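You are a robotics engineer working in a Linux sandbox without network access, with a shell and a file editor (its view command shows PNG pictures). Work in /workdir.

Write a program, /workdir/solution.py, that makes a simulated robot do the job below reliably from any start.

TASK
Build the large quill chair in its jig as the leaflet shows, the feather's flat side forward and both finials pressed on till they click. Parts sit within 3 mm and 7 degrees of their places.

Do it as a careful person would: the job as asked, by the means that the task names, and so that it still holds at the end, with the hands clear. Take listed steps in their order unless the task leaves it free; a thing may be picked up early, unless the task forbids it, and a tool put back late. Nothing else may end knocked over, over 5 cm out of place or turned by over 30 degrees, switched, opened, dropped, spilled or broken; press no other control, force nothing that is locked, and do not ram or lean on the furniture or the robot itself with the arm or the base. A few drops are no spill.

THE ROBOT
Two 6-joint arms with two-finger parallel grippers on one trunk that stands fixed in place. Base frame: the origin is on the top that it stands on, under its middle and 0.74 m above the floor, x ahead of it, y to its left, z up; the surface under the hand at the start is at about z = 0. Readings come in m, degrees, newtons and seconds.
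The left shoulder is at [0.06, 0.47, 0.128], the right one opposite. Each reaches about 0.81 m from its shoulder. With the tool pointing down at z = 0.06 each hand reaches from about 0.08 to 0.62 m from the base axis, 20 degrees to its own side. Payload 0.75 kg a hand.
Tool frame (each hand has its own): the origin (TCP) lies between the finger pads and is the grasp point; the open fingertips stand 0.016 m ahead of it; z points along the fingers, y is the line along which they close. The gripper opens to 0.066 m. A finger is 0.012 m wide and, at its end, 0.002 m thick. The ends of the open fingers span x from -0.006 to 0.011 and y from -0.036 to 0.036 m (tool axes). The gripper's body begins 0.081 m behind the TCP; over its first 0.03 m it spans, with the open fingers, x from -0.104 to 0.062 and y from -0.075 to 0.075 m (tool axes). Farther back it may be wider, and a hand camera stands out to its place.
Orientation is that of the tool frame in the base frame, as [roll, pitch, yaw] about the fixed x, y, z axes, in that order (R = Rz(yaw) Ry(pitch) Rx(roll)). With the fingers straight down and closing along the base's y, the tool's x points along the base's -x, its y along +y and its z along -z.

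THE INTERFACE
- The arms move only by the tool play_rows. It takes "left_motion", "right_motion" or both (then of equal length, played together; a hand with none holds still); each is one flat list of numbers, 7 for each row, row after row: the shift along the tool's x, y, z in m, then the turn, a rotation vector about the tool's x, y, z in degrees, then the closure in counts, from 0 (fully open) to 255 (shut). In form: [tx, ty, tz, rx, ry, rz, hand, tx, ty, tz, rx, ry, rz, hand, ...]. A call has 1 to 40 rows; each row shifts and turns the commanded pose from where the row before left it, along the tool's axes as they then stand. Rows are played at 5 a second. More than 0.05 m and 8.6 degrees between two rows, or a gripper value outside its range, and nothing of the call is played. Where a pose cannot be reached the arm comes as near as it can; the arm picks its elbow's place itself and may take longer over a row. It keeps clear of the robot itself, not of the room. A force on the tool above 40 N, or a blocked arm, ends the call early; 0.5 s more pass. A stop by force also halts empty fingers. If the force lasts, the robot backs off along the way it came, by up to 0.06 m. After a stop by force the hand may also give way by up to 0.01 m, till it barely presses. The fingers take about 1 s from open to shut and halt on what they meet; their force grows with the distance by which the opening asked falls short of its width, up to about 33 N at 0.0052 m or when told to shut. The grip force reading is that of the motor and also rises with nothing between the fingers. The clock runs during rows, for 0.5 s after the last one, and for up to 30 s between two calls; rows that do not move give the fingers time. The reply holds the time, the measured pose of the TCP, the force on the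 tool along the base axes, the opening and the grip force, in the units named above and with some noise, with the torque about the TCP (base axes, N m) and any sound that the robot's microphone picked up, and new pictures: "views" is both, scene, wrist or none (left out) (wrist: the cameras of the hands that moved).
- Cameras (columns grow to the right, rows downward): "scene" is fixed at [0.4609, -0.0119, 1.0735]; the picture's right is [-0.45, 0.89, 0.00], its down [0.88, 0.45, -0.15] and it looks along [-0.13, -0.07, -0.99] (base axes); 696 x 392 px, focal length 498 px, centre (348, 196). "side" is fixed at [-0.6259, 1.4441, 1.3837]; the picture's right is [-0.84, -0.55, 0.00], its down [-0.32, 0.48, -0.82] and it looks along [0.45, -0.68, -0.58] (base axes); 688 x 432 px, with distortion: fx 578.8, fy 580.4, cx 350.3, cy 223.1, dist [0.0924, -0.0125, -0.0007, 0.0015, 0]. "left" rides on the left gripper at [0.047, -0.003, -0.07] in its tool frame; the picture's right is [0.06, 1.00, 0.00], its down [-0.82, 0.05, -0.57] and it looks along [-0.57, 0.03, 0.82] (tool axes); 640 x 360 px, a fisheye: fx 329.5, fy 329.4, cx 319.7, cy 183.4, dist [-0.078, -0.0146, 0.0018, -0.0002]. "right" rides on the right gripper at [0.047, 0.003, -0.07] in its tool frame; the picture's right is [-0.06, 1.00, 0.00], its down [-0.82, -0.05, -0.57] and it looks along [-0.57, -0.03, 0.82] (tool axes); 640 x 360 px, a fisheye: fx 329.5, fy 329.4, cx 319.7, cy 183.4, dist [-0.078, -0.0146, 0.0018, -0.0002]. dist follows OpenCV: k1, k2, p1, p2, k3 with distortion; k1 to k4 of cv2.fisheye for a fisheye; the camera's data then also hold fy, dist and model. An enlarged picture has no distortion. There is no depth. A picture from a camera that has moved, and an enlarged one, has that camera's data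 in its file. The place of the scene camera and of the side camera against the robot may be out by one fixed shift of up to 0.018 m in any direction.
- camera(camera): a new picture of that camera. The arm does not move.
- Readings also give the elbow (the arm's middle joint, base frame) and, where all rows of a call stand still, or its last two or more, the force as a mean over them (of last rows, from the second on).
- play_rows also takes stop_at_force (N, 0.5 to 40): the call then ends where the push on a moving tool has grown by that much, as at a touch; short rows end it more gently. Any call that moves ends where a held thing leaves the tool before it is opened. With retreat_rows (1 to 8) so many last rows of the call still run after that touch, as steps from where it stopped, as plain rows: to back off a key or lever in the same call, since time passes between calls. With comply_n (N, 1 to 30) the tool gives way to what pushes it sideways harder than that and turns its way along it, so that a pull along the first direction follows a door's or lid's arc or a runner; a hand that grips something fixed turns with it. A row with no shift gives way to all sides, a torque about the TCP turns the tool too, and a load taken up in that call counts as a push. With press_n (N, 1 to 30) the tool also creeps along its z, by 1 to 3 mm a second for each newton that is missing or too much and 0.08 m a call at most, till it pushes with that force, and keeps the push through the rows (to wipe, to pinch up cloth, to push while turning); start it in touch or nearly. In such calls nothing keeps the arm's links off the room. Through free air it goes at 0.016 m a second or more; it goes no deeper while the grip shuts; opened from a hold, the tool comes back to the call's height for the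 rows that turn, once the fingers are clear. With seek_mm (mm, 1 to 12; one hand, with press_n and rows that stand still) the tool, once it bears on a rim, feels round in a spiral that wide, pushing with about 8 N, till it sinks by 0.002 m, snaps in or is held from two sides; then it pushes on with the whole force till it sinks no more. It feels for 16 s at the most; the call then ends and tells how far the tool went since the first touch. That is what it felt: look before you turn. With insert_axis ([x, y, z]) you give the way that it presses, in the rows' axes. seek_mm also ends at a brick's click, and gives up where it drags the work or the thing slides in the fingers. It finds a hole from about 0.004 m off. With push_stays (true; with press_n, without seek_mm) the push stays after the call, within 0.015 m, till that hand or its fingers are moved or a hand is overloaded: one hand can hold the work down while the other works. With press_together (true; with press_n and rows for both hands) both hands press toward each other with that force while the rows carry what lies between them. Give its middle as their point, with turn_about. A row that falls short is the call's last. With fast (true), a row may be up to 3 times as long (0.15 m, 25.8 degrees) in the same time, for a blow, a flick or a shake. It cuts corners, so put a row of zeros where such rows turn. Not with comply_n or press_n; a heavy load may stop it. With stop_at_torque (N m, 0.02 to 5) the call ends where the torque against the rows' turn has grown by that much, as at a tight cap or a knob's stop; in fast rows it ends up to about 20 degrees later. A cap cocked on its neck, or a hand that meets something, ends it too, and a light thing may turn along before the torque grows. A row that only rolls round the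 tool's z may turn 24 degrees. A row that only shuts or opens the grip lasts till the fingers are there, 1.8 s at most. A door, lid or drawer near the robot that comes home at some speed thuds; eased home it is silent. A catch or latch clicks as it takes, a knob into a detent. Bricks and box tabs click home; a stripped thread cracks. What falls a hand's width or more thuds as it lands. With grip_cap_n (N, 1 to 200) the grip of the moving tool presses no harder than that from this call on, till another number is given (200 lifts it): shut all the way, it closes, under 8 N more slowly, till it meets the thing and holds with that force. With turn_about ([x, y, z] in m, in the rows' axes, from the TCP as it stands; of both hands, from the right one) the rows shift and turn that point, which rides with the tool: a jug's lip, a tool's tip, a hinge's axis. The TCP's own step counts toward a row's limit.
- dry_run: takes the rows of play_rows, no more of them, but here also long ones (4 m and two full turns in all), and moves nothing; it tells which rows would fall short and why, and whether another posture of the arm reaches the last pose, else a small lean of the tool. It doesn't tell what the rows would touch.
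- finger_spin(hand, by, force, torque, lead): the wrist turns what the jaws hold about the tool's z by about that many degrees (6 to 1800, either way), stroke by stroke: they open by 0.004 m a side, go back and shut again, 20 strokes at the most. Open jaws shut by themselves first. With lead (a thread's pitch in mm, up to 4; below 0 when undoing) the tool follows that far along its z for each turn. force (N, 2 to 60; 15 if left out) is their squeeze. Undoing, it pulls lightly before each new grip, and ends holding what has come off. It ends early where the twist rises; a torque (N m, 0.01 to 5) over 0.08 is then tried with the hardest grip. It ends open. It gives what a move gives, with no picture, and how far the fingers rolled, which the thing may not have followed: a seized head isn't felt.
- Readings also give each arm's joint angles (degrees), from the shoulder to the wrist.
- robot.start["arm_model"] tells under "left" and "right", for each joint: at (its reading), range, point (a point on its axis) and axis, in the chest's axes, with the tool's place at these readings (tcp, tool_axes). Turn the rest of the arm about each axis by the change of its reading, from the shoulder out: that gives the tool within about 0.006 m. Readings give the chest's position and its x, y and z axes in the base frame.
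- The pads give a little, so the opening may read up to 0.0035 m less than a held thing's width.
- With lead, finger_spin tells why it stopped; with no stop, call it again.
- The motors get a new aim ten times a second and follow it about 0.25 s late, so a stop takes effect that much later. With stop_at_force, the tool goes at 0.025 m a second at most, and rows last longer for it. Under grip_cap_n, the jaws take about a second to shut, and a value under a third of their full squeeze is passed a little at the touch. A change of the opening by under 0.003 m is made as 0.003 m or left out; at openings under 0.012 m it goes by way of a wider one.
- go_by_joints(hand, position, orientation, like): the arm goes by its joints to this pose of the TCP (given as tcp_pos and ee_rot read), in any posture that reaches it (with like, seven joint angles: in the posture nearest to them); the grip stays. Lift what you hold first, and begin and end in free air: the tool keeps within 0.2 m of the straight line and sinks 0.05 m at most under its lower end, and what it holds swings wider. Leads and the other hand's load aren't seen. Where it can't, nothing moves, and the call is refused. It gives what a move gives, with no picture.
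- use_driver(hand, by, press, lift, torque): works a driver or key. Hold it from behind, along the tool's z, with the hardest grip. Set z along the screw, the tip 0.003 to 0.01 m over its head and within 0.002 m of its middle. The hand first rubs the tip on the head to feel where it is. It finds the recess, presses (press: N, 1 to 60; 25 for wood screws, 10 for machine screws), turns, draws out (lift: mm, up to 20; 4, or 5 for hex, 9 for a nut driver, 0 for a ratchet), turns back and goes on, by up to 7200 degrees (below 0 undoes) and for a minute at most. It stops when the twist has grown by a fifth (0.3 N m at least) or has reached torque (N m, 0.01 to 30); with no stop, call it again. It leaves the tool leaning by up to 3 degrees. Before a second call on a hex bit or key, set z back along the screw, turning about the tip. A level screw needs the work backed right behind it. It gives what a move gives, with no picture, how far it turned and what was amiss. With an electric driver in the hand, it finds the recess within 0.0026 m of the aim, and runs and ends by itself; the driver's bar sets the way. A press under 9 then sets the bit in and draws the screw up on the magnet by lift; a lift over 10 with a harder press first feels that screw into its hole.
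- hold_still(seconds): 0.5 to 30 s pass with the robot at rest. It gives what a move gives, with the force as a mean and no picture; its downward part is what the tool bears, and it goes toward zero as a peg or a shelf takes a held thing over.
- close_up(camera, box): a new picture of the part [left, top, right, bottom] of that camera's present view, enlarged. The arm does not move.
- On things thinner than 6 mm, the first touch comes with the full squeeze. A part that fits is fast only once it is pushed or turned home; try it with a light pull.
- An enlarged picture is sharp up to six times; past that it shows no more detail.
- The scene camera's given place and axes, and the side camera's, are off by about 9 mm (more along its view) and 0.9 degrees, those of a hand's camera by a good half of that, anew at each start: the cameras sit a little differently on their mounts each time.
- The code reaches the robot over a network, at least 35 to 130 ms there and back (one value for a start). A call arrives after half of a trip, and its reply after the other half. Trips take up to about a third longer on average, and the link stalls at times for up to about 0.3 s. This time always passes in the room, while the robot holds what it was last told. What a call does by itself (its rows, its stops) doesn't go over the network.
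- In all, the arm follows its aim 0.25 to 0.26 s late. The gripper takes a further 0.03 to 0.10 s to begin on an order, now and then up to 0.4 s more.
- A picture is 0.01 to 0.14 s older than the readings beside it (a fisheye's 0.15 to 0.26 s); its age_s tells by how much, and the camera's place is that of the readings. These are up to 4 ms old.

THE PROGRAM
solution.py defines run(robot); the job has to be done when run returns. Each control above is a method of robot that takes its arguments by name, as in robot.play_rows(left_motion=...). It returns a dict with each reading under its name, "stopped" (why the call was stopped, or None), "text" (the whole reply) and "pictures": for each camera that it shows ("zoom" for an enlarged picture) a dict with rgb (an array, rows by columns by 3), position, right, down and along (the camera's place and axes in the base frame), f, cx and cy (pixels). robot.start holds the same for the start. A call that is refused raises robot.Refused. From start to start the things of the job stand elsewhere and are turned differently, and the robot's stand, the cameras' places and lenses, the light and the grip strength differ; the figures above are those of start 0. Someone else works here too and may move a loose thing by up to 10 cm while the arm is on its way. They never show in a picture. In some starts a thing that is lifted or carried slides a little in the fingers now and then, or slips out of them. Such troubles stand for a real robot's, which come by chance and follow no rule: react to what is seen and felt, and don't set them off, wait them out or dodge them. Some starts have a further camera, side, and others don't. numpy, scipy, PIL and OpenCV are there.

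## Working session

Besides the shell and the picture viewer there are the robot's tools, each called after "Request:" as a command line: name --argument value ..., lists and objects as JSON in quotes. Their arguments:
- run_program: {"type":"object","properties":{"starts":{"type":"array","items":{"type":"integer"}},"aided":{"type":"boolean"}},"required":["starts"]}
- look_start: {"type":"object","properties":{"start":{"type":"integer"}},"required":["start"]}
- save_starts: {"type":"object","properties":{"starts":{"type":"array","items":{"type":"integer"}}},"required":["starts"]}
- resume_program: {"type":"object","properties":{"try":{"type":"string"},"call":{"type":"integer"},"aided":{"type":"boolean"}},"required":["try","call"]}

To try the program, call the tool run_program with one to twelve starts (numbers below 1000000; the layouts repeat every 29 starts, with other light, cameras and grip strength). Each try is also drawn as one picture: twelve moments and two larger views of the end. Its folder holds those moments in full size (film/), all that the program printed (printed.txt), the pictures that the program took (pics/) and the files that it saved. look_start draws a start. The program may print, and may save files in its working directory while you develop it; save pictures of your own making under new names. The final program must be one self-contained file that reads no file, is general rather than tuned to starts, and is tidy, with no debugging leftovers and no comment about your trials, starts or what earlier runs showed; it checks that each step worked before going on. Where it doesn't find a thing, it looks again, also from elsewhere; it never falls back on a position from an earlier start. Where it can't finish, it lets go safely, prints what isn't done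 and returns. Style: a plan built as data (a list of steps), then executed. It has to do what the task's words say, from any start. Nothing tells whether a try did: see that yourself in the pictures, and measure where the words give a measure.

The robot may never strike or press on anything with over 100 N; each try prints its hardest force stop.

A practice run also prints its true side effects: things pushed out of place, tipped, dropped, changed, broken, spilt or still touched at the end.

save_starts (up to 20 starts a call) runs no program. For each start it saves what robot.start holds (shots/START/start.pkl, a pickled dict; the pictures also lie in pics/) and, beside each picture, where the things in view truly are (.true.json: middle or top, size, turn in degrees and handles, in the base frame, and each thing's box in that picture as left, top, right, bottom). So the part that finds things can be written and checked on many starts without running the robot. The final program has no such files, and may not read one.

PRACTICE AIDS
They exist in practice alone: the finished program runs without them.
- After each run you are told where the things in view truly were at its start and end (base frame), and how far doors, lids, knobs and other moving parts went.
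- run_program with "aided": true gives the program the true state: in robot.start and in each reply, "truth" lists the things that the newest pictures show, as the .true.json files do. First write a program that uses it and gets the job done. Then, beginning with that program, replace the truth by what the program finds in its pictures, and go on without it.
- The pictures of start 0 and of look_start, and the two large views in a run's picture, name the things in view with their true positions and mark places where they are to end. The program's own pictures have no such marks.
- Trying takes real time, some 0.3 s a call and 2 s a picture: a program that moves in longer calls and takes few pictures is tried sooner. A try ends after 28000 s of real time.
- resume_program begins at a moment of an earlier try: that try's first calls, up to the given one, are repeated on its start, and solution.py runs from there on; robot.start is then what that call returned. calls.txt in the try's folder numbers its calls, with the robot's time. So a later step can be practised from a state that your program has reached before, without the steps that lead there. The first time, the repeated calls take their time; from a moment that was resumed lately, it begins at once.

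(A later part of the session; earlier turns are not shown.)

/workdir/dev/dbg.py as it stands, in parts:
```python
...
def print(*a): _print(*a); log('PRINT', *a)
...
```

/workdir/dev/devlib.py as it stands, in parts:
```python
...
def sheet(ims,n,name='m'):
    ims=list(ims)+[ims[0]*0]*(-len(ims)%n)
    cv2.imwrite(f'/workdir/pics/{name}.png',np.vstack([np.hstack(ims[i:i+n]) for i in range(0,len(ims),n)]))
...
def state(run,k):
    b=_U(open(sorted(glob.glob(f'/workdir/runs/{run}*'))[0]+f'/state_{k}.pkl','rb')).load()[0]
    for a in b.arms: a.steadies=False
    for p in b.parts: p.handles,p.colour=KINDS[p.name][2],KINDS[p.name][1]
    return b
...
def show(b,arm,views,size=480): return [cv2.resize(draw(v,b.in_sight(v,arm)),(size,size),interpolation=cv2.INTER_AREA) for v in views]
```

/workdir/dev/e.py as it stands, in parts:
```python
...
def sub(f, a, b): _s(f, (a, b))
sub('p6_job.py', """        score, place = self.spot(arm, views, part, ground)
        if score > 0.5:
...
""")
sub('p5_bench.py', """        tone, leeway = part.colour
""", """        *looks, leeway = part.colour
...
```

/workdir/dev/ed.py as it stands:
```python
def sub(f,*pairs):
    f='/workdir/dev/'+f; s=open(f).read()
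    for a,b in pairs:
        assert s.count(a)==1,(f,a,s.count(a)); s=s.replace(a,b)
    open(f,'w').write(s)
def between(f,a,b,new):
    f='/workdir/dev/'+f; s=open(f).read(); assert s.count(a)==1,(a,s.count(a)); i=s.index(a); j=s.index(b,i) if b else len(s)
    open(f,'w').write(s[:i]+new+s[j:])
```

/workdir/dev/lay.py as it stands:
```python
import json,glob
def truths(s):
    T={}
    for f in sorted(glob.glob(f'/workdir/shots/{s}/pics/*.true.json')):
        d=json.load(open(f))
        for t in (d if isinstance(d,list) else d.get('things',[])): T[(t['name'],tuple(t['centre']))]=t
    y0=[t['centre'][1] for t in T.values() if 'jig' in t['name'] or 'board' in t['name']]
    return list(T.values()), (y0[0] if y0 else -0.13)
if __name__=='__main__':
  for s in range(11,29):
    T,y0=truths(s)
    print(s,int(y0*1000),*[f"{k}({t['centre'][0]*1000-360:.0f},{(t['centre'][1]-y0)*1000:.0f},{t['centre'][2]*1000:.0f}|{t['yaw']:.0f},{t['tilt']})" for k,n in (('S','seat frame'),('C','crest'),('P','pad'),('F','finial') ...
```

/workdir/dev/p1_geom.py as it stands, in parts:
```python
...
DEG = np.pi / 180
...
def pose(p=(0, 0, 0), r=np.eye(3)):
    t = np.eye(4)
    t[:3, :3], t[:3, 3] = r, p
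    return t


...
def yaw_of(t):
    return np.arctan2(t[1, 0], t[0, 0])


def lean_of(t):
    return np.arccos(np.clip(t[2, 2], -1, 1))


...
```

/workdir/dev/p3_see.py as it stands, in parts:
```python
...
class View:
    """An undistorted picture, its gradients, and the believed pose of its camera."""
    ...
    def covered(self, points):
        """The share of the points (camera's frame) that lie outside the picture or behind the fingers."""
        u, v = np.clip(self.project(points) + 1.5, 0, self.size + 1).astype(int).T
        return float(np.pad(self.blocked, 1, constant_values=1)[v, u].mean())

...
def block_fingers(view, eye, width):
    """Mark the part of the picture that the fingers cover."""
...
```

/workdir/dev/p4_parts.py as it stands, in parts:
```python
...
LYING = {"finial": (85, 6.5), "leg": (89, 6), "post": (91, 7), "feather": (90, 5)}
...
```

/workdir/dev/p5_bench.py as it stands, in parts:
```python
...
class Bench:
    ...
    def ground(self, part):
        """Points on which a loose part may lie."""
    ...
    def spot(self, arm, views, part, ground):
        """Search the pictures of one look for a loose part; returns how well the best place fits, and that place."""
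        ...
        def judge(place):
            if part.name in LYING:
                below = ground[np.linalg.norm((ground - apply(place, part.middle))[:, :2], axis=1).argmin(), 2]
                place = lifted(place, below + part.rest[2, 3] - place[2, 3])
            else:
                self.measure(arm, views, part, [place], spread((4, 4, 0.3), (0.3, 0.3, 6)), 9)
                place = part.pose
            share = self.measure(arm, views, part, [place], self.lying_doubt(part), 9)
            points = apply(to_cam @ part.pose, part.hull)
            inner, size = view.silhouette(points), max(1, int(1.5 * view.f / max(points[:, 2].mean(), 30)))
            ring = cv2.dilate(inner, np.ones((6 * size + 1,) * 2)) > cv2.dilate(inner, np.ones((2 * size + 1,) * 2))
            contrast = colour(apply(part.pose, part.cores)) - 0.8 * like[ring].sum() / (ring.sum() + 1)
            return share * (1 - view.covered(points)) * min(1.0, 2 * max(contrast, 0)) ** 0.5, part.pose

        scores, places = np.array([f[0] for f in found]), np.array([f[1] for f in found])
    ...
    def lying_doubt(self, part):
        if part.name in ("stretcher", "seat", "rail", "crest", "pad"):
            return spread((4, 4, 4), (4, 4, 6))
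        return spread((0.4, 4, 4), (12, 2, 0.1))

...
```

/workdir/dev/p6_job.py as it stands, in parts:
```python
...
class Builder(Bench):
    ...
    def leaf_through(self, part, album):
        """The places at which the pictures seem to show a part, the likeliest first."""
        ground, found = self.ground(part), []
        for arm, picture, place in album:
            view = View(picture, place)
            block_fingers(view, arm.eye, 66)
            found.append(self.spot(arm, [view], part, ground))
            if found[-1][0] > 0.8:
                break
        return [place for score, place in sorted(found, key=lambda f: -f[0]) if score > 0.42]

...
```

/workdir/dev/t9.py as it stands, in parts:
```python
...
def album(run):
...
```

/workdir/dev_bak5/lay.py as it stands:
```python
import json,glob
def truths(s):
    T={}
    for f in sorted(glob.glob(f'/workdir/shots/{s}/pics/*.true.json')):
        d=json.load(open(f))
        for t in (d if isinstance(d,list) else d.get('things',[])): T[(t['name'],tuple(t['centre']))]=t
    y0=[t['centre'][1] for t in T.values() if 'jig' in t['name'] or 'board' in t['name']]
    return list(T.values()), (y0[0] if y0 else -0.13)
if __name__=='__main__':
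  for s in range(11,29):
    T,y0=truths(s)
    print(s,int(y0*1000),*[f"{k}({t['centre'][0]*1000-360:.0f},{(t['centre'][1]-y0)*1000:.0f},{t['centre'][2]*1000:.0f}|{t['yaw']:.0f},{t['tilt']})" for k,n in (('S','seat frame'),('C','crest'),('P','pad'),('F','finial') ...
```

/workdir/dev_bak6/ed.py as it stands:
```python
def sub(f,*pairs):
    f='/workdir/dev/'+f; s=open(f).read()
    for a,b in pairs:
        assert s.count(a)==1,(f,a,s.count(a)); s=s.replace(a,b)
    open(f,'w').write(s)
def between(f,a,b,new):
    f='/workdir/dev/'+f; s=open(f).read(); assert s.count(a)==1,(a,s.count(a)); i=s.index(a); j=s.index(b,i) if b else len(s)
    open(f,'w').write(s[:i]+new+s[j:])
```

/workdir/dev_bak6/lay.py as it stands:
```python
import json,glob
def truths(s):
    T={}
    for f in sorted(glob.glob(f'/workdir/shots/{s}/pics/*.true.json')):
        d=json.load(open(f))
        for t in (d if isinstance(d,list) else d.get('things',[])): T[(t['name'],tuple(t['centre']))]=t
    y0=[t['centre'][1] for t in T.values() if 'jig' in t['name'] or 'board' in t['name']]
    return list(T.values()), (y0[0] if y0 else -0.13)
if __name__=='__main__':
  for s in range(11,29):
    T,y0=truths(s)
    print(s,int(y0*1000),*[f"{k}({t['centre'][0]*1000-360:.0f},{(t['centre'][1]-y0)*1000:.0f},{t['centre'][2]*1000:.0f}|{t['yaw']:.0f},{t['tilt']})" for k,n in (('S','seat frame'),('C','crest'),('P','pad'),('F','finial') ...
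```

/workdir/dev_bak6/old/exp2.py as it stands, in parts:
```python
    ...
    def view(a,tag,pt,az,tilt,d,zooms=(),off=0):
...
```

```bash
cd /workdir/dev; cat > t16.py <<'E'
from t9 import *
b=album('049_start310514')
for a in b.arms: a.white=None
ims=[]
for part in b.parts[7:11]:
    if part.name!='rail':
        part.pose=b.leaf_through(part,b.album)[0]; part.cov=b.lying_doubt(part); continue
    for arm,pic,place in b.album:
        v=View(pic,place); block_fingers(v,arm.eye,66)
        s,pl=b.spot(arm,[v],part,b.ground(part)); print(arm.hand,round(s,2),None if pl is None else (pl[:3,3],yaw_of(pl)/DEG,pl[:2,2]/DEG))
        if s>0.5: part.pose=pl; ims+=show(b,arm,[v],500); part.pose=None
sheet(ims[:6],3)
E
python t16.py
```

```text
left 0.57 (array([176.57,  79.41,  -0.16]), np.float64(-0.5957330135486347), array([ 0.44, -0.43]))
left 0.27 (array([  7.4 , 407.49,   2.23]), np.float64(89.3633549871333), array([-2.26, -0.34]))
left 0.22 (array([ -3.5 , 260.75,  16.73]), np.float64(85.01201170110275), array([-0.99,  0.04]))
left 0.4 (array([  3.37, 257.4 ,  17.05]), np.float64(89.29252304351023), array([2.73, 3.25]))
left 0.52 (array([174.44,  35.98,   0.78]), np.float64(179.54826744636998), array([-1.05, -0.48]))
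left 0.65 (array([  20.59, -175.62,   16.77]), np.float64(-179.84751691830573), array([-0.07,  1.16]))
left 0.82 (array([180.54, 101.07,  -2.08]), np.float64(2.0709643883476554), array([21.15, -0.77]))
right 0.51 (array([174.29,  -1.12,   0.97]), np.float64(-0.763467998200064), array([-2.17, -0.14]))
right 0.32 (array([ 175.36, -205.14,   -1.81]), np.float64(3.982846715118843), array([-0.27, -1.75]))
right 0.27 (array([ -56.92, -407.8 ,   -0.11]), np.float64(86.65266389048287), array([-0.  ,  0.36]))
right 0.45 (array([  19.53, -169.19,   16.57]), np.float64(-0.22840492826257613), array([-0.12, -0.38]))
right 0.83 (array([  19.43, -170.14,   17.97]), np.float64(0.012477255693883879), array([4.85, 0.12]))
right 0.53 (array([177.76, 142.38,   0.69]), np.float64(4.318206774753201), array([ 4.79, -1.51]))
right 0.45 (array([ 268.72, -229.98,    0.62]), np.float64(77.80121651936484), array([2.66, 2.84]))
```

View /workdir/pics/m.png

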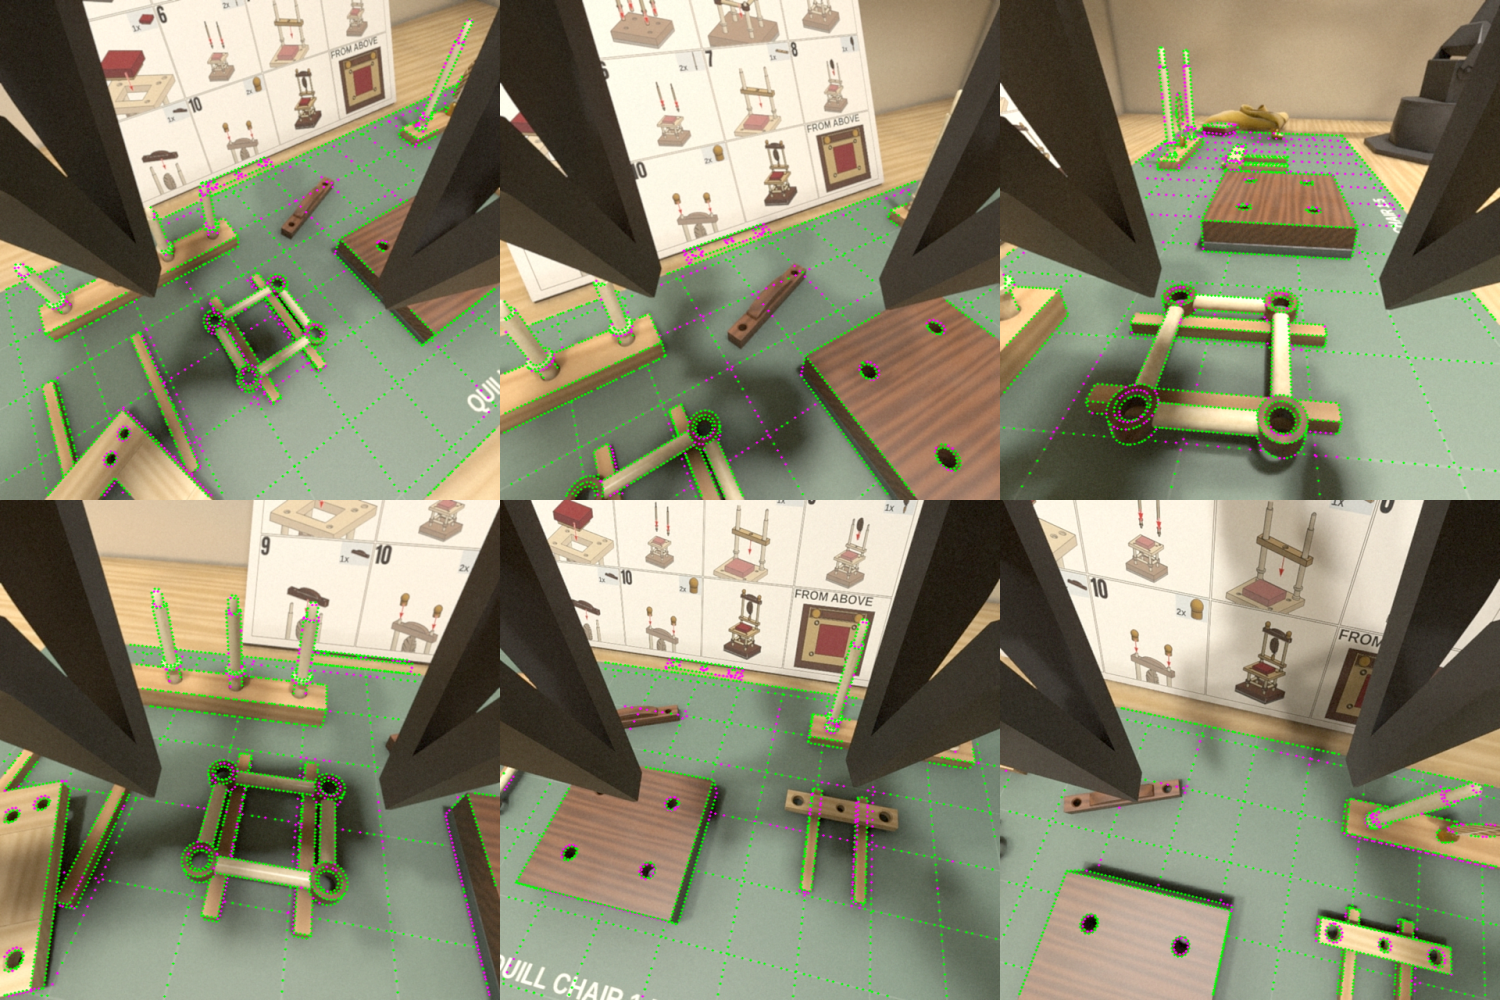

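```bash
cd /workdir/dev; python - <<'E'
from ed import *
sub('p5_bench.py', ("""            return share * (1 - view.covered(points)) * min(1.0, 2 * max(contrast, 0)) ** 0.5, part.pose
""", """            share *= 0.7 if part.name not in LYING and lean_of(part.pose) > 13 * DEG else 1
            return share * (1 - view.covered(points)) * min(1.0, 2 * max(contrast, 0)) ** 0.5, part.pose
"""))
sub('p6_job.py', ("if found[-1][0] > 0.8:", "if found[-1][0] > 0.88:"))
E
(timeout 560 python t9.py 049_start246650 049_start310514 041_start1022 041_start20031 > o1.txt 2>&1 &) ; time timeout 560 python t9.py 041_start499997 041_start500013 044_start116026 044_start58013 > o2.txt 2>&1; sleep 8; cat o1.txt o2.txt; sed -n 1,40p ../runs/049_start246650/log.txt | cut -c1-150
```

```text
049_start246650 | 14 | stretcher 0.86 e0 | seat 0.78 e1 | pad 0.94 e1 | rail 0.85 e1 | crest 0.82 e0 | finial 0.63 e2 | finial 0.71 e2
049_start310514 | 14 | stretcher 0.83 e0 | seat 0.75 e0 | pad 0.84 e0 | rail 0.83 e0 | crest 0.86 e1 | finial 0.79 e0 | finial 0.65 e2
041_start1022 | 12 | stretcher 0.88 e0 | seat 0.74 e0 | pad 0.98 e0 | rail 0.90 e1 | crest 0.88 e0 | finial 0.78 e0 | finial 0.72 e4
041_start20031 | 12 | stretcher 0.86 e0 | seat 0.84 e1 | pad 0.97 e1 | rail 0.82 e0 | crest 0.83 e0 | finial 0.81 e1 | finial 0.76 e1
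041_start499997 | 12 | stretcher 0.87 e0 | seat 0.80 e0 | pad 0.95 e1 | rail 0.91 e1 | crest 0.77 e0 | finial 0.81 e0 | finial NONE 0.36
041_start500013 | 12 | stretcher 0.88 e0 | seat 0.80 e0 | pad 0.98 e0 | rail 0.89 e1 | crest 0.83 e0 | finial 0.70 e3 | finial 0.66 e6
044_start116026 | 14 | stretcher 0.83 e0 | seat 0.80 e0 | pad 0.91 e2 | rail 0.87 e1 | crest 0.72 e1 | finial 0.71 e0 | finial 0.62 e4
044_start58013 | 14 | stretcher 0.86 e0 | seat 0.78 e0 | pad 0.97 e1 | rail 0.93 e1 | crest 0.88 e0 | finial 0.78 e12 | finial 0.76 e0
  look#26 l ok  858/1100 d [-0.5  0.3  0.1] 
  look#41 r ok  873/1021 d [-0.  -0.1  0.1] jig:0.4 
== 0 rear right leg call 41 t 79 cpu 56
 choose left [ 0.  0. 49.] head -0 lean 40 q [-48.  17. 109.  52.  37. -87.] -> head -60 lean 40 q [-66.  47.  54.   7.  39. -10.] short 0.00 cost 4.3
    grip 22 width 22.30
  look#46 l ok  819/853 d [-0.7 -0.1  0.3] 
   meas grab leg 0.89/322 d [-0.   0.  -0.   0.   0.3 -0. ] at [ 95. 300.  10.] ax [ 0.3 -0.1] yaw -0.0 v1 
    creep  [-14.2  -0.   14.3] -> [0.1 0.2 1.6] turn [-0.3 -0.2  0.2] Fz 2
    creep  [-10.1   0.2  13.5] -> [-0.4  0.7 -1.8] turn [0.1 0.2 0.2] Fz 0
    creep  [-0.4  0.7 -1.8] -> [ 0.1 -0.  -1.1] turn [ 0.1  0.1 -0. ] Fz -1
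    grip 0 width 7.50
  look#53 l ok T 640/682 d [-0.4  0.4 -0. ] 
   meas grab leg 0.88/327 d [-0.1 -0.2  0.2 -0.2  0.1  0. ] at [ 94.9 300.1  10.2] ax [0.4 0.2] yaw 0.1 v2 
    creep  [-0.2  0.6  9.1] -> [0.1 1.2 1.3] turn [ 0.1 -0.1  0.1] Fz -0
  look#58 l ok  977/1092 d [-0.1  0.8 -0.6] 
   meas check_hold leg 0.83/337 d [ 0.2  0.2 -0.   0.3 -0.6 -0. ] at [ -7.8 -29.9  51.7] ax [-0.7  0.1] yaw -59.9 v3 
    creep  [ 0.3  1.8 10.4] -> [ 0.1  0.1 -0.3] turn [-0.1  0.1  0.4] Fz -2
    press (5,) [0.1 0.1 6.2] -> [-1.   2.1 -9.3] turn [0.6 0.8 0.1] Fz -1
  look#62 l ok T 699/822 d [ 0.2 -0.2  0.4] 
   meas check_hold leg 0.83/282 d [ 0.5  0.2 -0.2  0.2 -0.4 -0. ] at [ -8.8 -30.3  25.5] ax [ 1.1 -0.9] yaw -60.0 v4 
    press (4,) [-0.9  1.5  7.1] -> [ 0.2 -0.6 -0.6] turn [-0.3 -0.1  0.1] Fz 5
  look#65 l ok T 624/723 d [ 0.2 -0.1  0.6] 
   meas check_hold leg 0.82/257 d [-0.9  0.3  0.1  0.4  0.8  0. ] at [ -8.2 -31.1  18.2] ax [ 0.3 -0.9] yaw -59.7 v5 
    grip 29.60 width 29.50
    creep  [ 11.3 -19.3 -26.9] -> [ 1.1  0.9 -9.5] turn [0.5 0.3 0.3] Fz -2
  look#70 l ok  1369/1543 d [-0.2 -0.   0.6] 
   meas sits leg 0.89/326 d [ 0.2  0.   0.4 -0.4 -0.2  0. ] at [ -8.3 -31.3  18.4] ax [-0.2  0.4] yaw 0.2 v6 
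  sits True [ 0.2  0.   0.4 -0.4 -0.2  0. ] sd 1.5
== 1 front right leg call 70 t 162 cpu 61
 choose left [ 0. -0. 49.] head -60 lean 35 q [-36.  19. 103. -30.  28.  47.] -> head -75 lean 35 q [-68.  45.  57.  -5.  44.   9.] short 0.00 cost 2.
    grip 22 width 21.60
  look#74 l ok  887/938 d [-0.2  0.8  0.5] 
   meas grab leg 0.90/323 d [-0.  -0.1  0.1  0.   0.1  0. ] at [ 95.1 252.   10.1] ax [-0.1 -0.2] yaw -0.0 v7 
    creep  [-5.6 10.4 14.2] -> [0.8 0.6 0.3] turn [ 0.1 -0.1 -0.2] Fz 1
    creep  [-3.9  8.5 12.9] -> [-0.1 -0.3  2.5] turn [-0.3 -0.5  0.1] Fz 1
    creep  [-0.1 -0.3  2.5] -> [-0.8  1.5 -0.4] turn [0.2 0.2 0.2] Fz -0
    creep  [-0.8  1.5 -0.4] -> [-0.9  0.9 -0.6] turn [ 0.1  0.2 -0.1] Fz 0
    grip 0 width 7.60
  look#82 l ok T 601/626 d [-0.5  0.3  0.4] 
   meas grab leg 0.85/295 d [ 0.4 -0.2  0.1  0.2 -0.3 -0. ] at [ 95.2 251.6  10.2] ax [-0.4 -0.4] yaw -0.0 v8 
real	4m6.508s
user	4m4.842s
sys	0m0.558s
```

```bash
cd /workdir/dev; for r in 246650 278580 310514 342446; do python - $r <<'E'
exec(open('devlib.py').read())
r='049_start'+sys.argv[1]
print(r,*[f'{k}:{state(r,k).jig.pose[:2,3].round(1)} {yaw_of(state(r,k).jig.pose)/DEG:.1f}' for k in range(14)])
E
done; grep -h "meas sits" ../runs/049_start246650/log.txt | sed 's/ d \[[^]]*\]//' | cut -c1-100
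```

```text
049_start246650 0:[-35.    0.1] -0.1 1:[-35.6   0.6] 0.2 2:[-36.    1.6] -0.4 3:[-36.1   2. ] -0.2 4:[-36.    1.9] -0.2 5:[-36.    2.2] -0.2 6:[-36.1   2.1] -0.3 7:[-36.    2.1] -0.4 8:[-36.    2.1] -0.4 9:[-36.3   2.1] -0.2 10:[-36.2   2.3] -0.1 11:[-36.2   2.3] -0.1 12:[-36.1   2.2] -0.3 13:[-36.1   2.2] -0.3
049_start278580 0:[-35.    0.1] -0.1 1:[-35.   -0.1] 0.0 2:[-35.  -0.] 0.0 3:[-35.1  -0. ] -0.0 4:[-34.9  -0.1] 0.0 5:[-35.   0.] -0.1 6:[-34.8  -0.1] -0.1 7:[-34.9   0. ] -0.0 8:[-34.9   0. ] -0.0 9:[-35.4   0.1] 0.3 10:[-35.2   0.5] 0.1 11:[-35.2   0.5] 0.1 12:[-35.2  -0. ] 0.0 13:[-35.  -0.] -0.1
049_start310514 0:[-35.1   0.2] -0.0 1:[-35.1  -0.3] 0.1 2:[-35.1   0.3] -0.2 3:[-35.3   0.4] -0.0 4:[-35.2   0.4] 0.0 5:[-35.4   0.6] -0.1 6:[-35.4   0.5] 0.0 7:[-35.4   0.4] 0.1 8:[-35.4   0.4] 0.1 9:[-35.4   0.4] 0.0 10:[-35.4   0.7] 0.0 11:[-35.4   0.7] 0.0 12:[-35.3   0.5] -0.1 13:[-35.3   0.5] -0.1
049_start342446 0:[-35.    0.2] -0.0 1:[-34.9  -0.2] 0.0 2:[-34.8  -0.2] 0.0 3:[-34.8  -0.3] 0.0 4:[-34.7  -0.2] 0.0 5:[-34.7  -0.2] -0.3 6:[-34.8  -0.3] -0.1 7:[-34.8  -0.1] -0.1 8:[-34.8  -0.1] -0.1 9:[-34.9   0. ] -0.1 10:[-35.1  -0.1] 0.5 11:[-35.1  -0.1] 0.5 12:[-34.9  -0.1] -0.0 13:[-34.9  -0.1] -0.0
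   meas sits leg 0.89/326 at [ -8.3 -31.3  18.4] ax [-0.2  0.4] yaw 0.2 v6 
   meas sits leg 0.91/325 at [-63.1 -30.3  18.3] ax [-0.1  0.2] yaw -0.4 v12 
   meas sits leg 0.94/321 at [-8.9 33.8 18.6] ax [-0.3  0.4] yaw -0.2 v18 
   meas sits leg 0.94/318 at [-63.1  34.3  18.8] ax [-0.3  0.6] yaw -0.2 v24 
   meas sits stretcher 0.82/852 at [-35.6   2.3  53.2] ax [-0.1  0. ] yaw -0.4 v32 
   meas sits seat 0.88/1041 at [-36.1   1.9  96.2] ax [-0.  0.] yaw -0.1 v38 
   meas sits pad 0.84/435 at [-36.6   2.5  99.9] ax [-0.  -0.3] yaw -0.2 v43 
   meas sits post 0.90/507 at [ 5.7 38.2 96.6] ax [0.5 0.4] yaw -0.1 v48 
   meas sits post 0.88/496 at [  5.1 -33.8  96.8] ax [0.2 0.2] yaw -0.3 v53 
   meas sits rail 0.91/474 at [  5.6   2.2 125. ] ax [1.  0.3] yaw -0.3 v60 
   meas sits feather 0.79/180 at [  5.7   1.9 125.1] ax [0.5 0.4] yaw -3.0 v64 
   meas sits crest 0.91/405 at [  5.2   2.3 209.4] ax [-0.9 -0.5] yaw -0.6 v71 
   meas sits feather 0.79/187 at [  5.7   1.9 125. ] ax [ 0.1 -0. ] yaw -2.9 v72 
   meas sits finial 0.91/171 at [  5.8  38.7 222.5] ax [-0.6 -2. ] yaw -0.3 v79 
   meas sits finial 0.92/208 at [  5.5 -33.1 222.5] ax [-1.3 -1.7] yaw -0.4 v86 
   meas sits feather 0.76/185 at [  5.4   2.5 124.8] ax [0.1 0.1] yaw -2.6 v87 
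```

```bash
cd /workdir/dev; cat p2_arm.py; python - <<'E'
exec(open('devlib.py').read())
for d in sorted(glob.glob('/workdir/runs/04[1479]*')):
    r=os.path.basename(d); o=[]
    for k in (1,2,3,4,7,10,13):
        try: j=state(r,k).jig.pose; o.append(f'{k}:{(j[:2,3]+(35,0)).round(1)}')
        except Exception as e: pass
    print(r,*o)
E
```

```text
# ---------------------------------------------------------------- the arms

class Trouble(Exception):
    """A step did not come off; it may be tried again."""


class Arm:
    """One arm: its chain, the errors of that chain as pictures reveal them, and its moves."""

    UPPER, FORE, HAND = np.array([59.55, 0, 300]), 300.0, 199.7
    FLANGE = np.array([[0, 0, 1.0], [0, 1, 0], [-1, 0, 0]])
    LOW, HIGH = np.array([[-170, -95, 24, -150, 12, -171], [170, 66, 174, 150, 122, 171]]) * DEG
    # Deviations of the errors: stand (6), joint zeros (6), sag per N m (6), camera mount (6).
    DOUBT = np.r_[25, 25, 5, 0.015, 0.015, 0.06, [0.04] * 6, 1e-6, 0.003, 0.003, 0.01, 0.01, 1e-6,
                  1, 1, 1, 0.008, 0.008, 0.008]
    MISFIT = spread(0.4, 0.08)
    # Per joint: its stiffness in N m per radian, how far it wiggles beyond its friction, and in which phase.
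    STIFFNESS = np.array([43, 265, 240, 20, 110, 10.0])
    WIGGLE, PHASE = np.array([0.12, 0.1, 0.1, 0.17, 0.2, 0.15]) * DEG, np.array([0, 1, 3, 0, 1, 2]) * np.pi / 2

    def __init__(self, robot, hand):
        self.robot, self.hand = robot, hand
        start = robot.start
        self.shoulder = 1000 * (np.array(start["chest position"]) + start["arm_model"][hand]["point"][1])
        self.lens = start["pictures"][hand]
        self.side = np.sign(self.shoulder[1])
        self.stand, self.errors, self.sights = np.eye(4), np.zeros(24), []
        self.error_cov, self.last_sight = np.diag(self.DOUBT ** 2), None
        self.closure, self.held, self.order, self.white = 0, None, None, None
        self.slack, self.creeps, self.snapped, self.steadies = np.zeros(6), 0, False, False
        self.lag, self.lag_cov = np.zeros((6, 2)), np.tile(np.diag([0.15, 0.08]) ** 2, (6, 1, 1))
        self.take(start)
        self.mount = inv(self.read) @ camera_of(self.lens)
        self.eye = self.mount

    def take(self, reply):
        turn = Rotation.from_euler("xyz", reply[self.hand + "_ee_rot"], degrees=True).as_matrix()
        self.read = pose(1000 * np.array(reply[self.hand + "_tcp_pos"]), turn)
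        self.q = self.solve(self.read)
        self.width = 1000 * reply[self.hand + "_width"]
        self.reply = reply

    def call(self, control, **arguments):
        try:
            reply = getattr(self.robot, control)(**arguments)
        except self.robot.Refused as refusal:
            raise Trouble(f"the {self.hand} arm refused: {refusal}") from refusal
        self.snapped |= any(word in str(reply.get("heard")) for word in ("snap", "click"))
        return reply

    def chain(self, q):
        """The tool's pose, the joints' axes and a point on each, in the robot's base frame."""
        waist = rot(Z, q[0])
        elbow = self.shoulder + waist @ rot(Y, q[1]) @ self.UPPER
        fore = waist @ rot(Y, q[1] + q[2] - np.pi / 2)
        wrist = elbow + fore[:, 0] * self.FORE
        rolled = fore @ rot(X, q[3])
        end = rolled @ rot(Y, q[4]) @ rot(X, q[5])
        axes = np.array([Z, waist[:, 1], waist[:, 1], fore[:, 0], rolled[:, 1], end[:, 0]])
        pivots = np.array([self.shoulder, self.shoulder, elbow, wrist, wrist, wrist])
        return pose(wrist + end[:, 0] * self.HAND, end @ self.FLANGE), axes, pivots

    def solve(self, tool):
        """The joint angles for a tool pose in the base frame; the arm is stretched if it is too far."""
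        w = tool[:3, 3] - tool[:3, 2] * self.HAND - self.shoulder
        far, upper = norm(w), norm(self.UPPER)
        rise, waist = np.arctan2(w[2], np.hypot(w[0], w[1])), np.arctan2(w[1], w[0])
        a, b = (np.arccos(np.clip((u * u + far * far - v * v) / (2 * u * far), -1, 1))
                for u, v in ((upper, self.FORE), (self.FORE, upper)))
        lift = np.arctan2(self.UPPER[2], self.UPPER[0]) - rise - a
        m = (rot(Z, waist) @ rot(Y, b - rise)).T @ tool[:3, :3] @ self.FLANGE.T
        return np.array([waist, lift, b - rise - lift + np.pi / 2, np.arctan2(m[1, 0], -m[2, 0]),
                         np.arccos(np.clip(m[0, 0], -1, 1)), np.arctan2(m[0, 1], m[0, 2])])

    def load(self, q):
        """The torque of the arm's weight on each joint, in N m."""
        tool, axes, p = self.chain(q)
        torque = np.zeros(6)
        for mass, centre, n in ((0.8, 0.3 * p[1] + 0.7 * p[2], 2), (0.75, 0.45 * p[2] + 0.55 * p[3], 3),
                                (0.85, p[3] + 90 * tool[:3, 2], 6)):
            arm = centre - p[:n]
            torque[:n] += 0.00981 * mass * (axes[:n, 1] * arm[:, 0] - axes[:n, 0] * arm[:, 1])
        return torque

    # ------------------------------------------------------------ where the hand truly is

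    def predict(self, q, slopes=False):
        """The camera's pose in the mat's frame by the fitted errors, and how it changes with them."""
        e, load = self.errors, self.load(q)
        tool, axes, pivots = self.chain(q + e[6:12] + e[12:18] * load)
        camera = tool @ self.eye @ from_twist(e[18:])
        place = self.stand @ from_twist(e[:6]) @ camera
        if not slopes:
            return place
        r = camera[:3, :3]
        joints = np.vstack([(np.cross(axes, camera[:3, 3] - pivots) @ r).T, (axes @ r).T])
        return place, np.hstack([carry(inv(camera)), joints, joints * load, np.eye(6)])

    def learn(self, q, place, info, pull):
        """Refit the errors with one more sight: a camera pose, its information and its gradient."""
        soften = np.linalg.inv(np.eye(6) + info @ self.MISFIT)
        self.sights.append((q, place, soften @ info, soften @ pull))
        for turn in range(4 if len(self.sights) < 8 else 1):
            h, g = np.diag(self.DOUBT ** -2.0), -self.errors / self.DOUBT ** 2
            for at, seen, weight, bias in self.sights[-70:] + self.sights[:-70][:12]:
                guess, j = self.predict(at, True)
                miss = to_twist(inv(guess) @ seen)
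                trust = 1.0 if seen is place and not turn else 1 / (1 + miss @ weight @ miss / 30)
                h += trust * j.T @ weight @ j
                g += trust * j.T @ (weight @ miss + bias)
            self.errors = self.errors + np.linalg.solve(h, g)
        self.error_cov = np.linalg.inv(h)

    def camera(self, q=None):
        """The camera's pose; near the latest sight it includes what the fitted errors leave over."""
        q = self.q if q is None else q
        place = self.predict(q)
        if self.last_sight is not None:
            at, rest = self.last_sight
            place = place @ from_twist(rest * np.exp(-np.sum((q - at) ** 2) / 0.25))
        return place

    def tool(self, q=None):
        return self.camera(q) @ inv(self.eye)

    def reach(self, tool, rounds=3):
        """The joint readings at which the tool truly has this pose in the mat's frame."""
        aim = inv(self.stand) @ tool
        for _ in range(rounds):
            q = self.solve(aim)
            aim = self.chain(q)[0] @ inv(self.tool(q)) @ tool
        return self.solve(aim)

    def reaches(self, *tools):
        return all(self.allows(self.reach(tool)) for tool in tools)

    def allows(self, q, margin=0.0):
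        return (q > self.LOW - margin).all() and (q < self.HIGH + margin).all()

    # ------------------------------------------------------------ moving

    def lead(self, q, heading):
        """How far the order has to lie beyond q against weight, and against friction for joints on the move."""
        load = self.load(q)
        weight = np.array([0, -0.25 - 0.093 * load[1], -0.16 * load[2], 0, -0.1, 0])
        friction = np.array([0.15, 0.55 + 0.043 * load[1], 0.13 * load[2], 0.15, 0.23, 0.18])
        return (weight + self.lag[:, 0] + heading * np.abs(friction + self.lag[:, 1])) * DEG

    def note_lag(self, q, heading, travelled):
        """Correct the leads by how far from q the joints that moved came to rest."""
        for j in np.flatnonzero(heading):
            far, h = min(1.0, travelled[j] / (10 * DEG)), np.array([1, heading[j]])
            cov = self.lag_cov[j] + np.diag([0.02 ** 2 + far * 0.06 ** 2, far * 0.02 ** 2])
            gain = cov @ h / (h @ cov @ h + 0.17 ** 2)
            self.lag[j] += gain * np.clip((q[j] - self.q[j]) / DEG, -0.7, 0.7)
            self.lag_cov[j] = cov - np.outer(gain, h @ cov)

    def jump(self, q):
        """Go by the robot's own planning, which also leaves the ordered pose known."""
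        tool = self.chain(q)[0]
        self.take(self.call(
            "go_by_joints", hand=self.hand, position=(tool[:3, 3] / 1000).tolist(),
            orientation=Rotation.from_matrix(tool[:3, :3]).as_euler("xyz", degrees=True).tolist()))
        self.order = q

    def play(self, orders):
        """Play one row for each set of ordered joint angles."""
        for i in range(0, len(orders), 40):
            tools = [self.chain(q)[0] for q in [self.order] + orders[i:i + 40]]
            steps = [to_twist(inv(a) @ b) for a, b in zip(tools, tools[1:])]
            rows = [float(v) for s in steps for v in (*s[:3] / 1000, *s[3:] / DEG, self.closure)]
            self.take(self.call("play_rows", **{self.hand + "_motion": rows}))
            self.order = orders[i:i + 40][-1]
            if self.reply["stopped"]:
                self.order = self.q + self.lead(self.q, 0)
                raise Trouble(f"the {self.hand} arm stopped: {self.reply['stopped']}")

    def follow(self, path, pace=30.0, free=True):
        """Bring the joint readings along a path, by at most pace mm a row. In free air the leads are learnt."""
        orders, at, heading = [self.order], self.q, np.zeros(6)
        for q in path:
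            moves = np.abs(q - at) > 0.025 * DEG
            heading, at = np.where(moves, np.sign(q - at), heading), np.where(moves, q, at)
            orders.append(np.where(heading, q + self.lead(q, heading), self.order))
        travelled = np.abs(at - self.q)
        self.play(self.timed(orders, pace) + [orders[-1]] * 2 + [at + self.lead(at, 0)])
        if free:
            self.note_lag(path[-1], heading, travelled)
        if travelled.max() > 8 * DEG:
            self.slack, self.creeps = np.zeros(6), 0

    def joints(self, start, goal, count):
        """Joint readings for so many steps along the straight line between two poses in the mat's frame."""
        shift, turn = (goal - start)[:3, 3], turn_of(goal[:3, :3] @ start[:3, :3].T)
        path = [self.reach(pose(start[:3, 3] + k * shift, Rotation.from_rotvec(k * turn).as_matrix() @ start[:3, :3]))
                for k in np.arange(1, count + 1) / count]
        if not all(self.allows(q, 3 * DEG) for q in path):
            raise Trouble(f"the {self.hand} arm does not reach")
        return path

    def glide(self, *goals, pace=20.0, free=True):
        """Move the tool along straight lines through poses in the mat's frame."""
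        legs = zip((self.tool(),) + goals, goals)
        self.follow([q for a, b in legs for q in self.joints(a, b, 2 + int(norm((b - a)[:3, 3]) / 6))], pace, free)

    def wiggle(self, orders):
        """Play orders with a wiggle that dies away at the end; it frees the joints of their friction."""
        size, orders = self.lead(self.q, 1) - self.lead(self.q, 0) + self.WIGGLE, orders + orders[-1:] * 6
        self.play([order + size * np.sin(k * np.pi / 2 + self.PHASE) * min(1, (len(orders) + 6 - k) / 12)
                   for k, order in enumerate(orders)] + orders[-1:])

    def line(self, goal, pace):
        """Orders for a short straight move from where the tool is."""
        start, lead = self.tool(), self.lead(self.q, 0) + self.slack
        return [q + lead for q in self.joints(start, goal, max(4, int(norm((goal - start)[:3, 3]) / pace)))]

    def creep(self, goal, pace=3.0, free=True):
        """Make a fine move. In free air, what the joints fall short by is made up for from then on."""
        self.wiggle(self.line(goal, pace))
        if free:
            self.creeps += 1
            self.slack += np.clip(self.reach(goal) - self.q, -DEG, DEG) * max(0.4, 1 / (self.creeps + 0.3))

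    def settle(self, goal, point, aside, above):
        """Bring a point (tool's frame) to where it is at the goal, within so much aside and above or below."""
        for more in (1, 1, 1.15, 1.3):
            miss = apply(self.tool(), point) - apply(goal, point)
            if norm(miss[:2]) < aside * more and abs(miss[2]) < above * more:
                break
            self.creep(goal)

    def press(self, goal, point, force, keep=1.0, pace=1.5):
        """Go to the goal and push the point (tool's frame) straight down with a force, of which a share is
        kept up. The joints are ordered on by what that force bends them, so it does not slant."""
        tool, axes, pivots = self.chain(self.reach(goal))
        levers = np.cross(axes, apply(tool, point) - pivots)[:, 2] / 1000
        bend = -levers / self.STIFFNESS
        bend *= max(force, min(1.8 * force, 0.0014 * force / -(bend @ levers)))
        orders = self.line(goal, pace)
        shares = np.r_[np.linspace(0, 1, 8 + int(force / 3))[1:], [1, 1, 1, (1 + keep) / 2, keep] if keep < 1 else []]
        self.wiggle(orders + [orders[-1] + share * bend for share in shares])

    def timed(self, orders, pace):
        """Rows along a line of orders that start and end gently."""
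        fine = np.vstack([np.linspace(a, b, 2 + int(np.abs(b - a).max() / (3 * DEG)))[1:]
                          for a, b in zip(orders, orders[1:])])
        fine = np.vstack([orders[0], fine])
        tools = [self.chain(q)[0] for q in fine]
        steps = np.array([to_twist(inv(a) @ b) for a, b in zip(tools, tools[1:])])
        cost = np.maximum.reduce([np.linalg.norm(steps[:, :3], axis=1) / pace,
                                  np.linalg.norm(steps[:, 3:], axis=1) / (min(7.5, 0.4 * pace) * DEG),
                                  np.abs(np.diff(fine, axis=0)).max(1) / (10 * DEG)])
        done = np.r_[0, np.cumsum(cost + 1e-9)]
        n = int(done[-1]) + (3 if done[-1] > 2 else 1)
        speed = np.minimum(1, 0.34 * np.minimum(np.arange(n) + 1, n - np.arange(n)))
        speed = speed if n > 4 else np.ones(n)
        marks = np.cumsum(speed) / speed.sum() * done[-1]
        return [np.array([np.interp(m, done, fine[:, j]) for j in range(6)]) for m in marks]

    def grip(self, opening):
        self.closure = int(np.clip(255 * (1 - opening / 66), 0, 255))
        self.play([self.order] * 3)

    def picture(self, point=None, size=360):
        """An undistorted picture of a square of the hand camera's view, round a point in the camera's frame."""
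        lens, middle = self.lens, np.array([320.0, 180.0])
        if point is not None:
            angle = np.arctan2(np.hypot(*point[:2]), point[2])
            angle *= 1 + np.polyval(np.r_[lens["dist"][::-1], 0], angle ** 2)
            middle = np.array([lens["cx"], lens["cy"]]) + lens["f"] * angle * unit(point[:2])
        corner = np.clip(middle - size / 2, 0, np.array(lens["rgb"].shape[1::-1]) - size).astype(int)
        box = [int(v) for v in (*corner, *(corner + size))]
        return self.call("close_up", camera=self.hand, box=box)["pictures"]["zoom"]


041_start1022 1:[-0.2  0.5] 2:[-0.3  0.8] 3:[-0.4  0.8] 4:[-0.4  1.1] 7:[-0.3  1.2] 10:[-0.5  1.6] 13:[-0.5  1.1]
041_start20031 1:[-0.  0.] 2:[-0.4  0.4] 3:[-1.   0.8] 4:[-1.1  0.8] 7:[-1.1  0.9] 10:[-1.1  1.2] 13:[-1.   1.2]
041_start499997 1:[-0. -0.] 2:[ 0.1 -0.1] 3:[-0.  -0.1] 4:[ 0.1 -0.2] 7:[-0.   0.1] 10:[-0.2  0.1] 13:[0.1 0.2]
041_start500013 1:[-0. -0.] 2:[ 0.1 -0. ] 3:[ 0.  -0.1] 4:[ 0.1 -0.1] 7:[0. 0.] 10:[0.  0.3] 13:[-0.1 -0.6]
044_start116026 1:[-0.  -0.1] 2:[-0.2  0. ] 3:[ 0.1 -0.5] 4:[ 0.3 -0.5] 7:[ 0.1 -0.3] 10:[ 0.1 -0.2] 13:[0.3 0.1]
044_start29009 1:[-0.1  0. ] 2:[ 0.1 -0.1] 3:[-0.1 -0.1] 4:[-0.  -0.1] 7:[ 0. -0.] 10:[-0.4  0.2] 13:[-0.   0.3]
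044_start58013 1:[-0.1  0.1] 2:[0.  0.1] 3:[-0.3  0.3] 4:[-0.3  0.4] 7:[-0.3  0.5] 10:[-0.4  0.8] 13:[-0.1  0.9]
044_start87015 1:[-0.3  0.2] 2:[-0.4  0.6] 3:[-0.9  1.1] 4:[-0.8  1.4] 7:[-1.   1.5] 10:[-0.1  2. ] 13:[-0.1  2. ]
047_start118953 1:[-0. -0.] 2:[ 0.1 -0. ] 3:[-0.  -0.1] 4:[ 0.1 -0.2] 7:[ 0.1 -0.1] 10:[0.  0.1] 13:[ 0.1 -0.2]
047_start150865 1:[-0.1 -0.1] 2:[ 0.1 -0. ] 3:[-0.  -0.1] 4:[ 0.1 -0.1] 7:[0.  0.1] 10:[-0.2  0.2] 13:[0.2 0.1]
047_start182797 1:[-0.1 -0. ] 2:[-0.  0.] 3:[-0.2 -0. ] 4:[-0.1  0. ] 7:[-0.1  0.1] 10:[-0.3  0.3] 13:[-0.1  0.3]
047_start214728 1:[-0.1  0. ] 2:[ 0.  -0.1] 3:[-0.1 -0. ] 4:[ 0.  -0.1] 7:[-0.2  0.2] 10:[-0.   0.5] 13:[0.1 0.4]
049_start246650 1:[-0.6  0.6] 2:[-1.   1.6] 3:[-1.1  2. ] 4:[-1.   1.9] 7:[-1.   2.1] 10:[-1.2  2.3] 13:[-1.1  2.2]
049_start278580 1:[-0.  -0.1] 2:[ 0. -0.] 3:[-0.1 -0. ] 4:[ 0.1 -0.1] 7:[0.1 0. ] 10:[-0.2  0.5] 13:[ 0. -0.]
049_start310514 1:[-0.1 -0.3] 2:[-0.1  0.3] 3:[-0.3  0.4] 4:[-0.2  0.4] 7:[-0.4  0.4] 10:[-0.4  0.7] 13:[-0.3  0.5]
049_start342446 1:[ 0.1 -0.2] 2:[ 0.2 -0.2] 3:[ 0.2 -0.3] 4:[ 0.3 -0.2] 7:[ 0.2 -0.1] 10:[-0.1 -0.1] 13:[ 0.1 -0.1]
```

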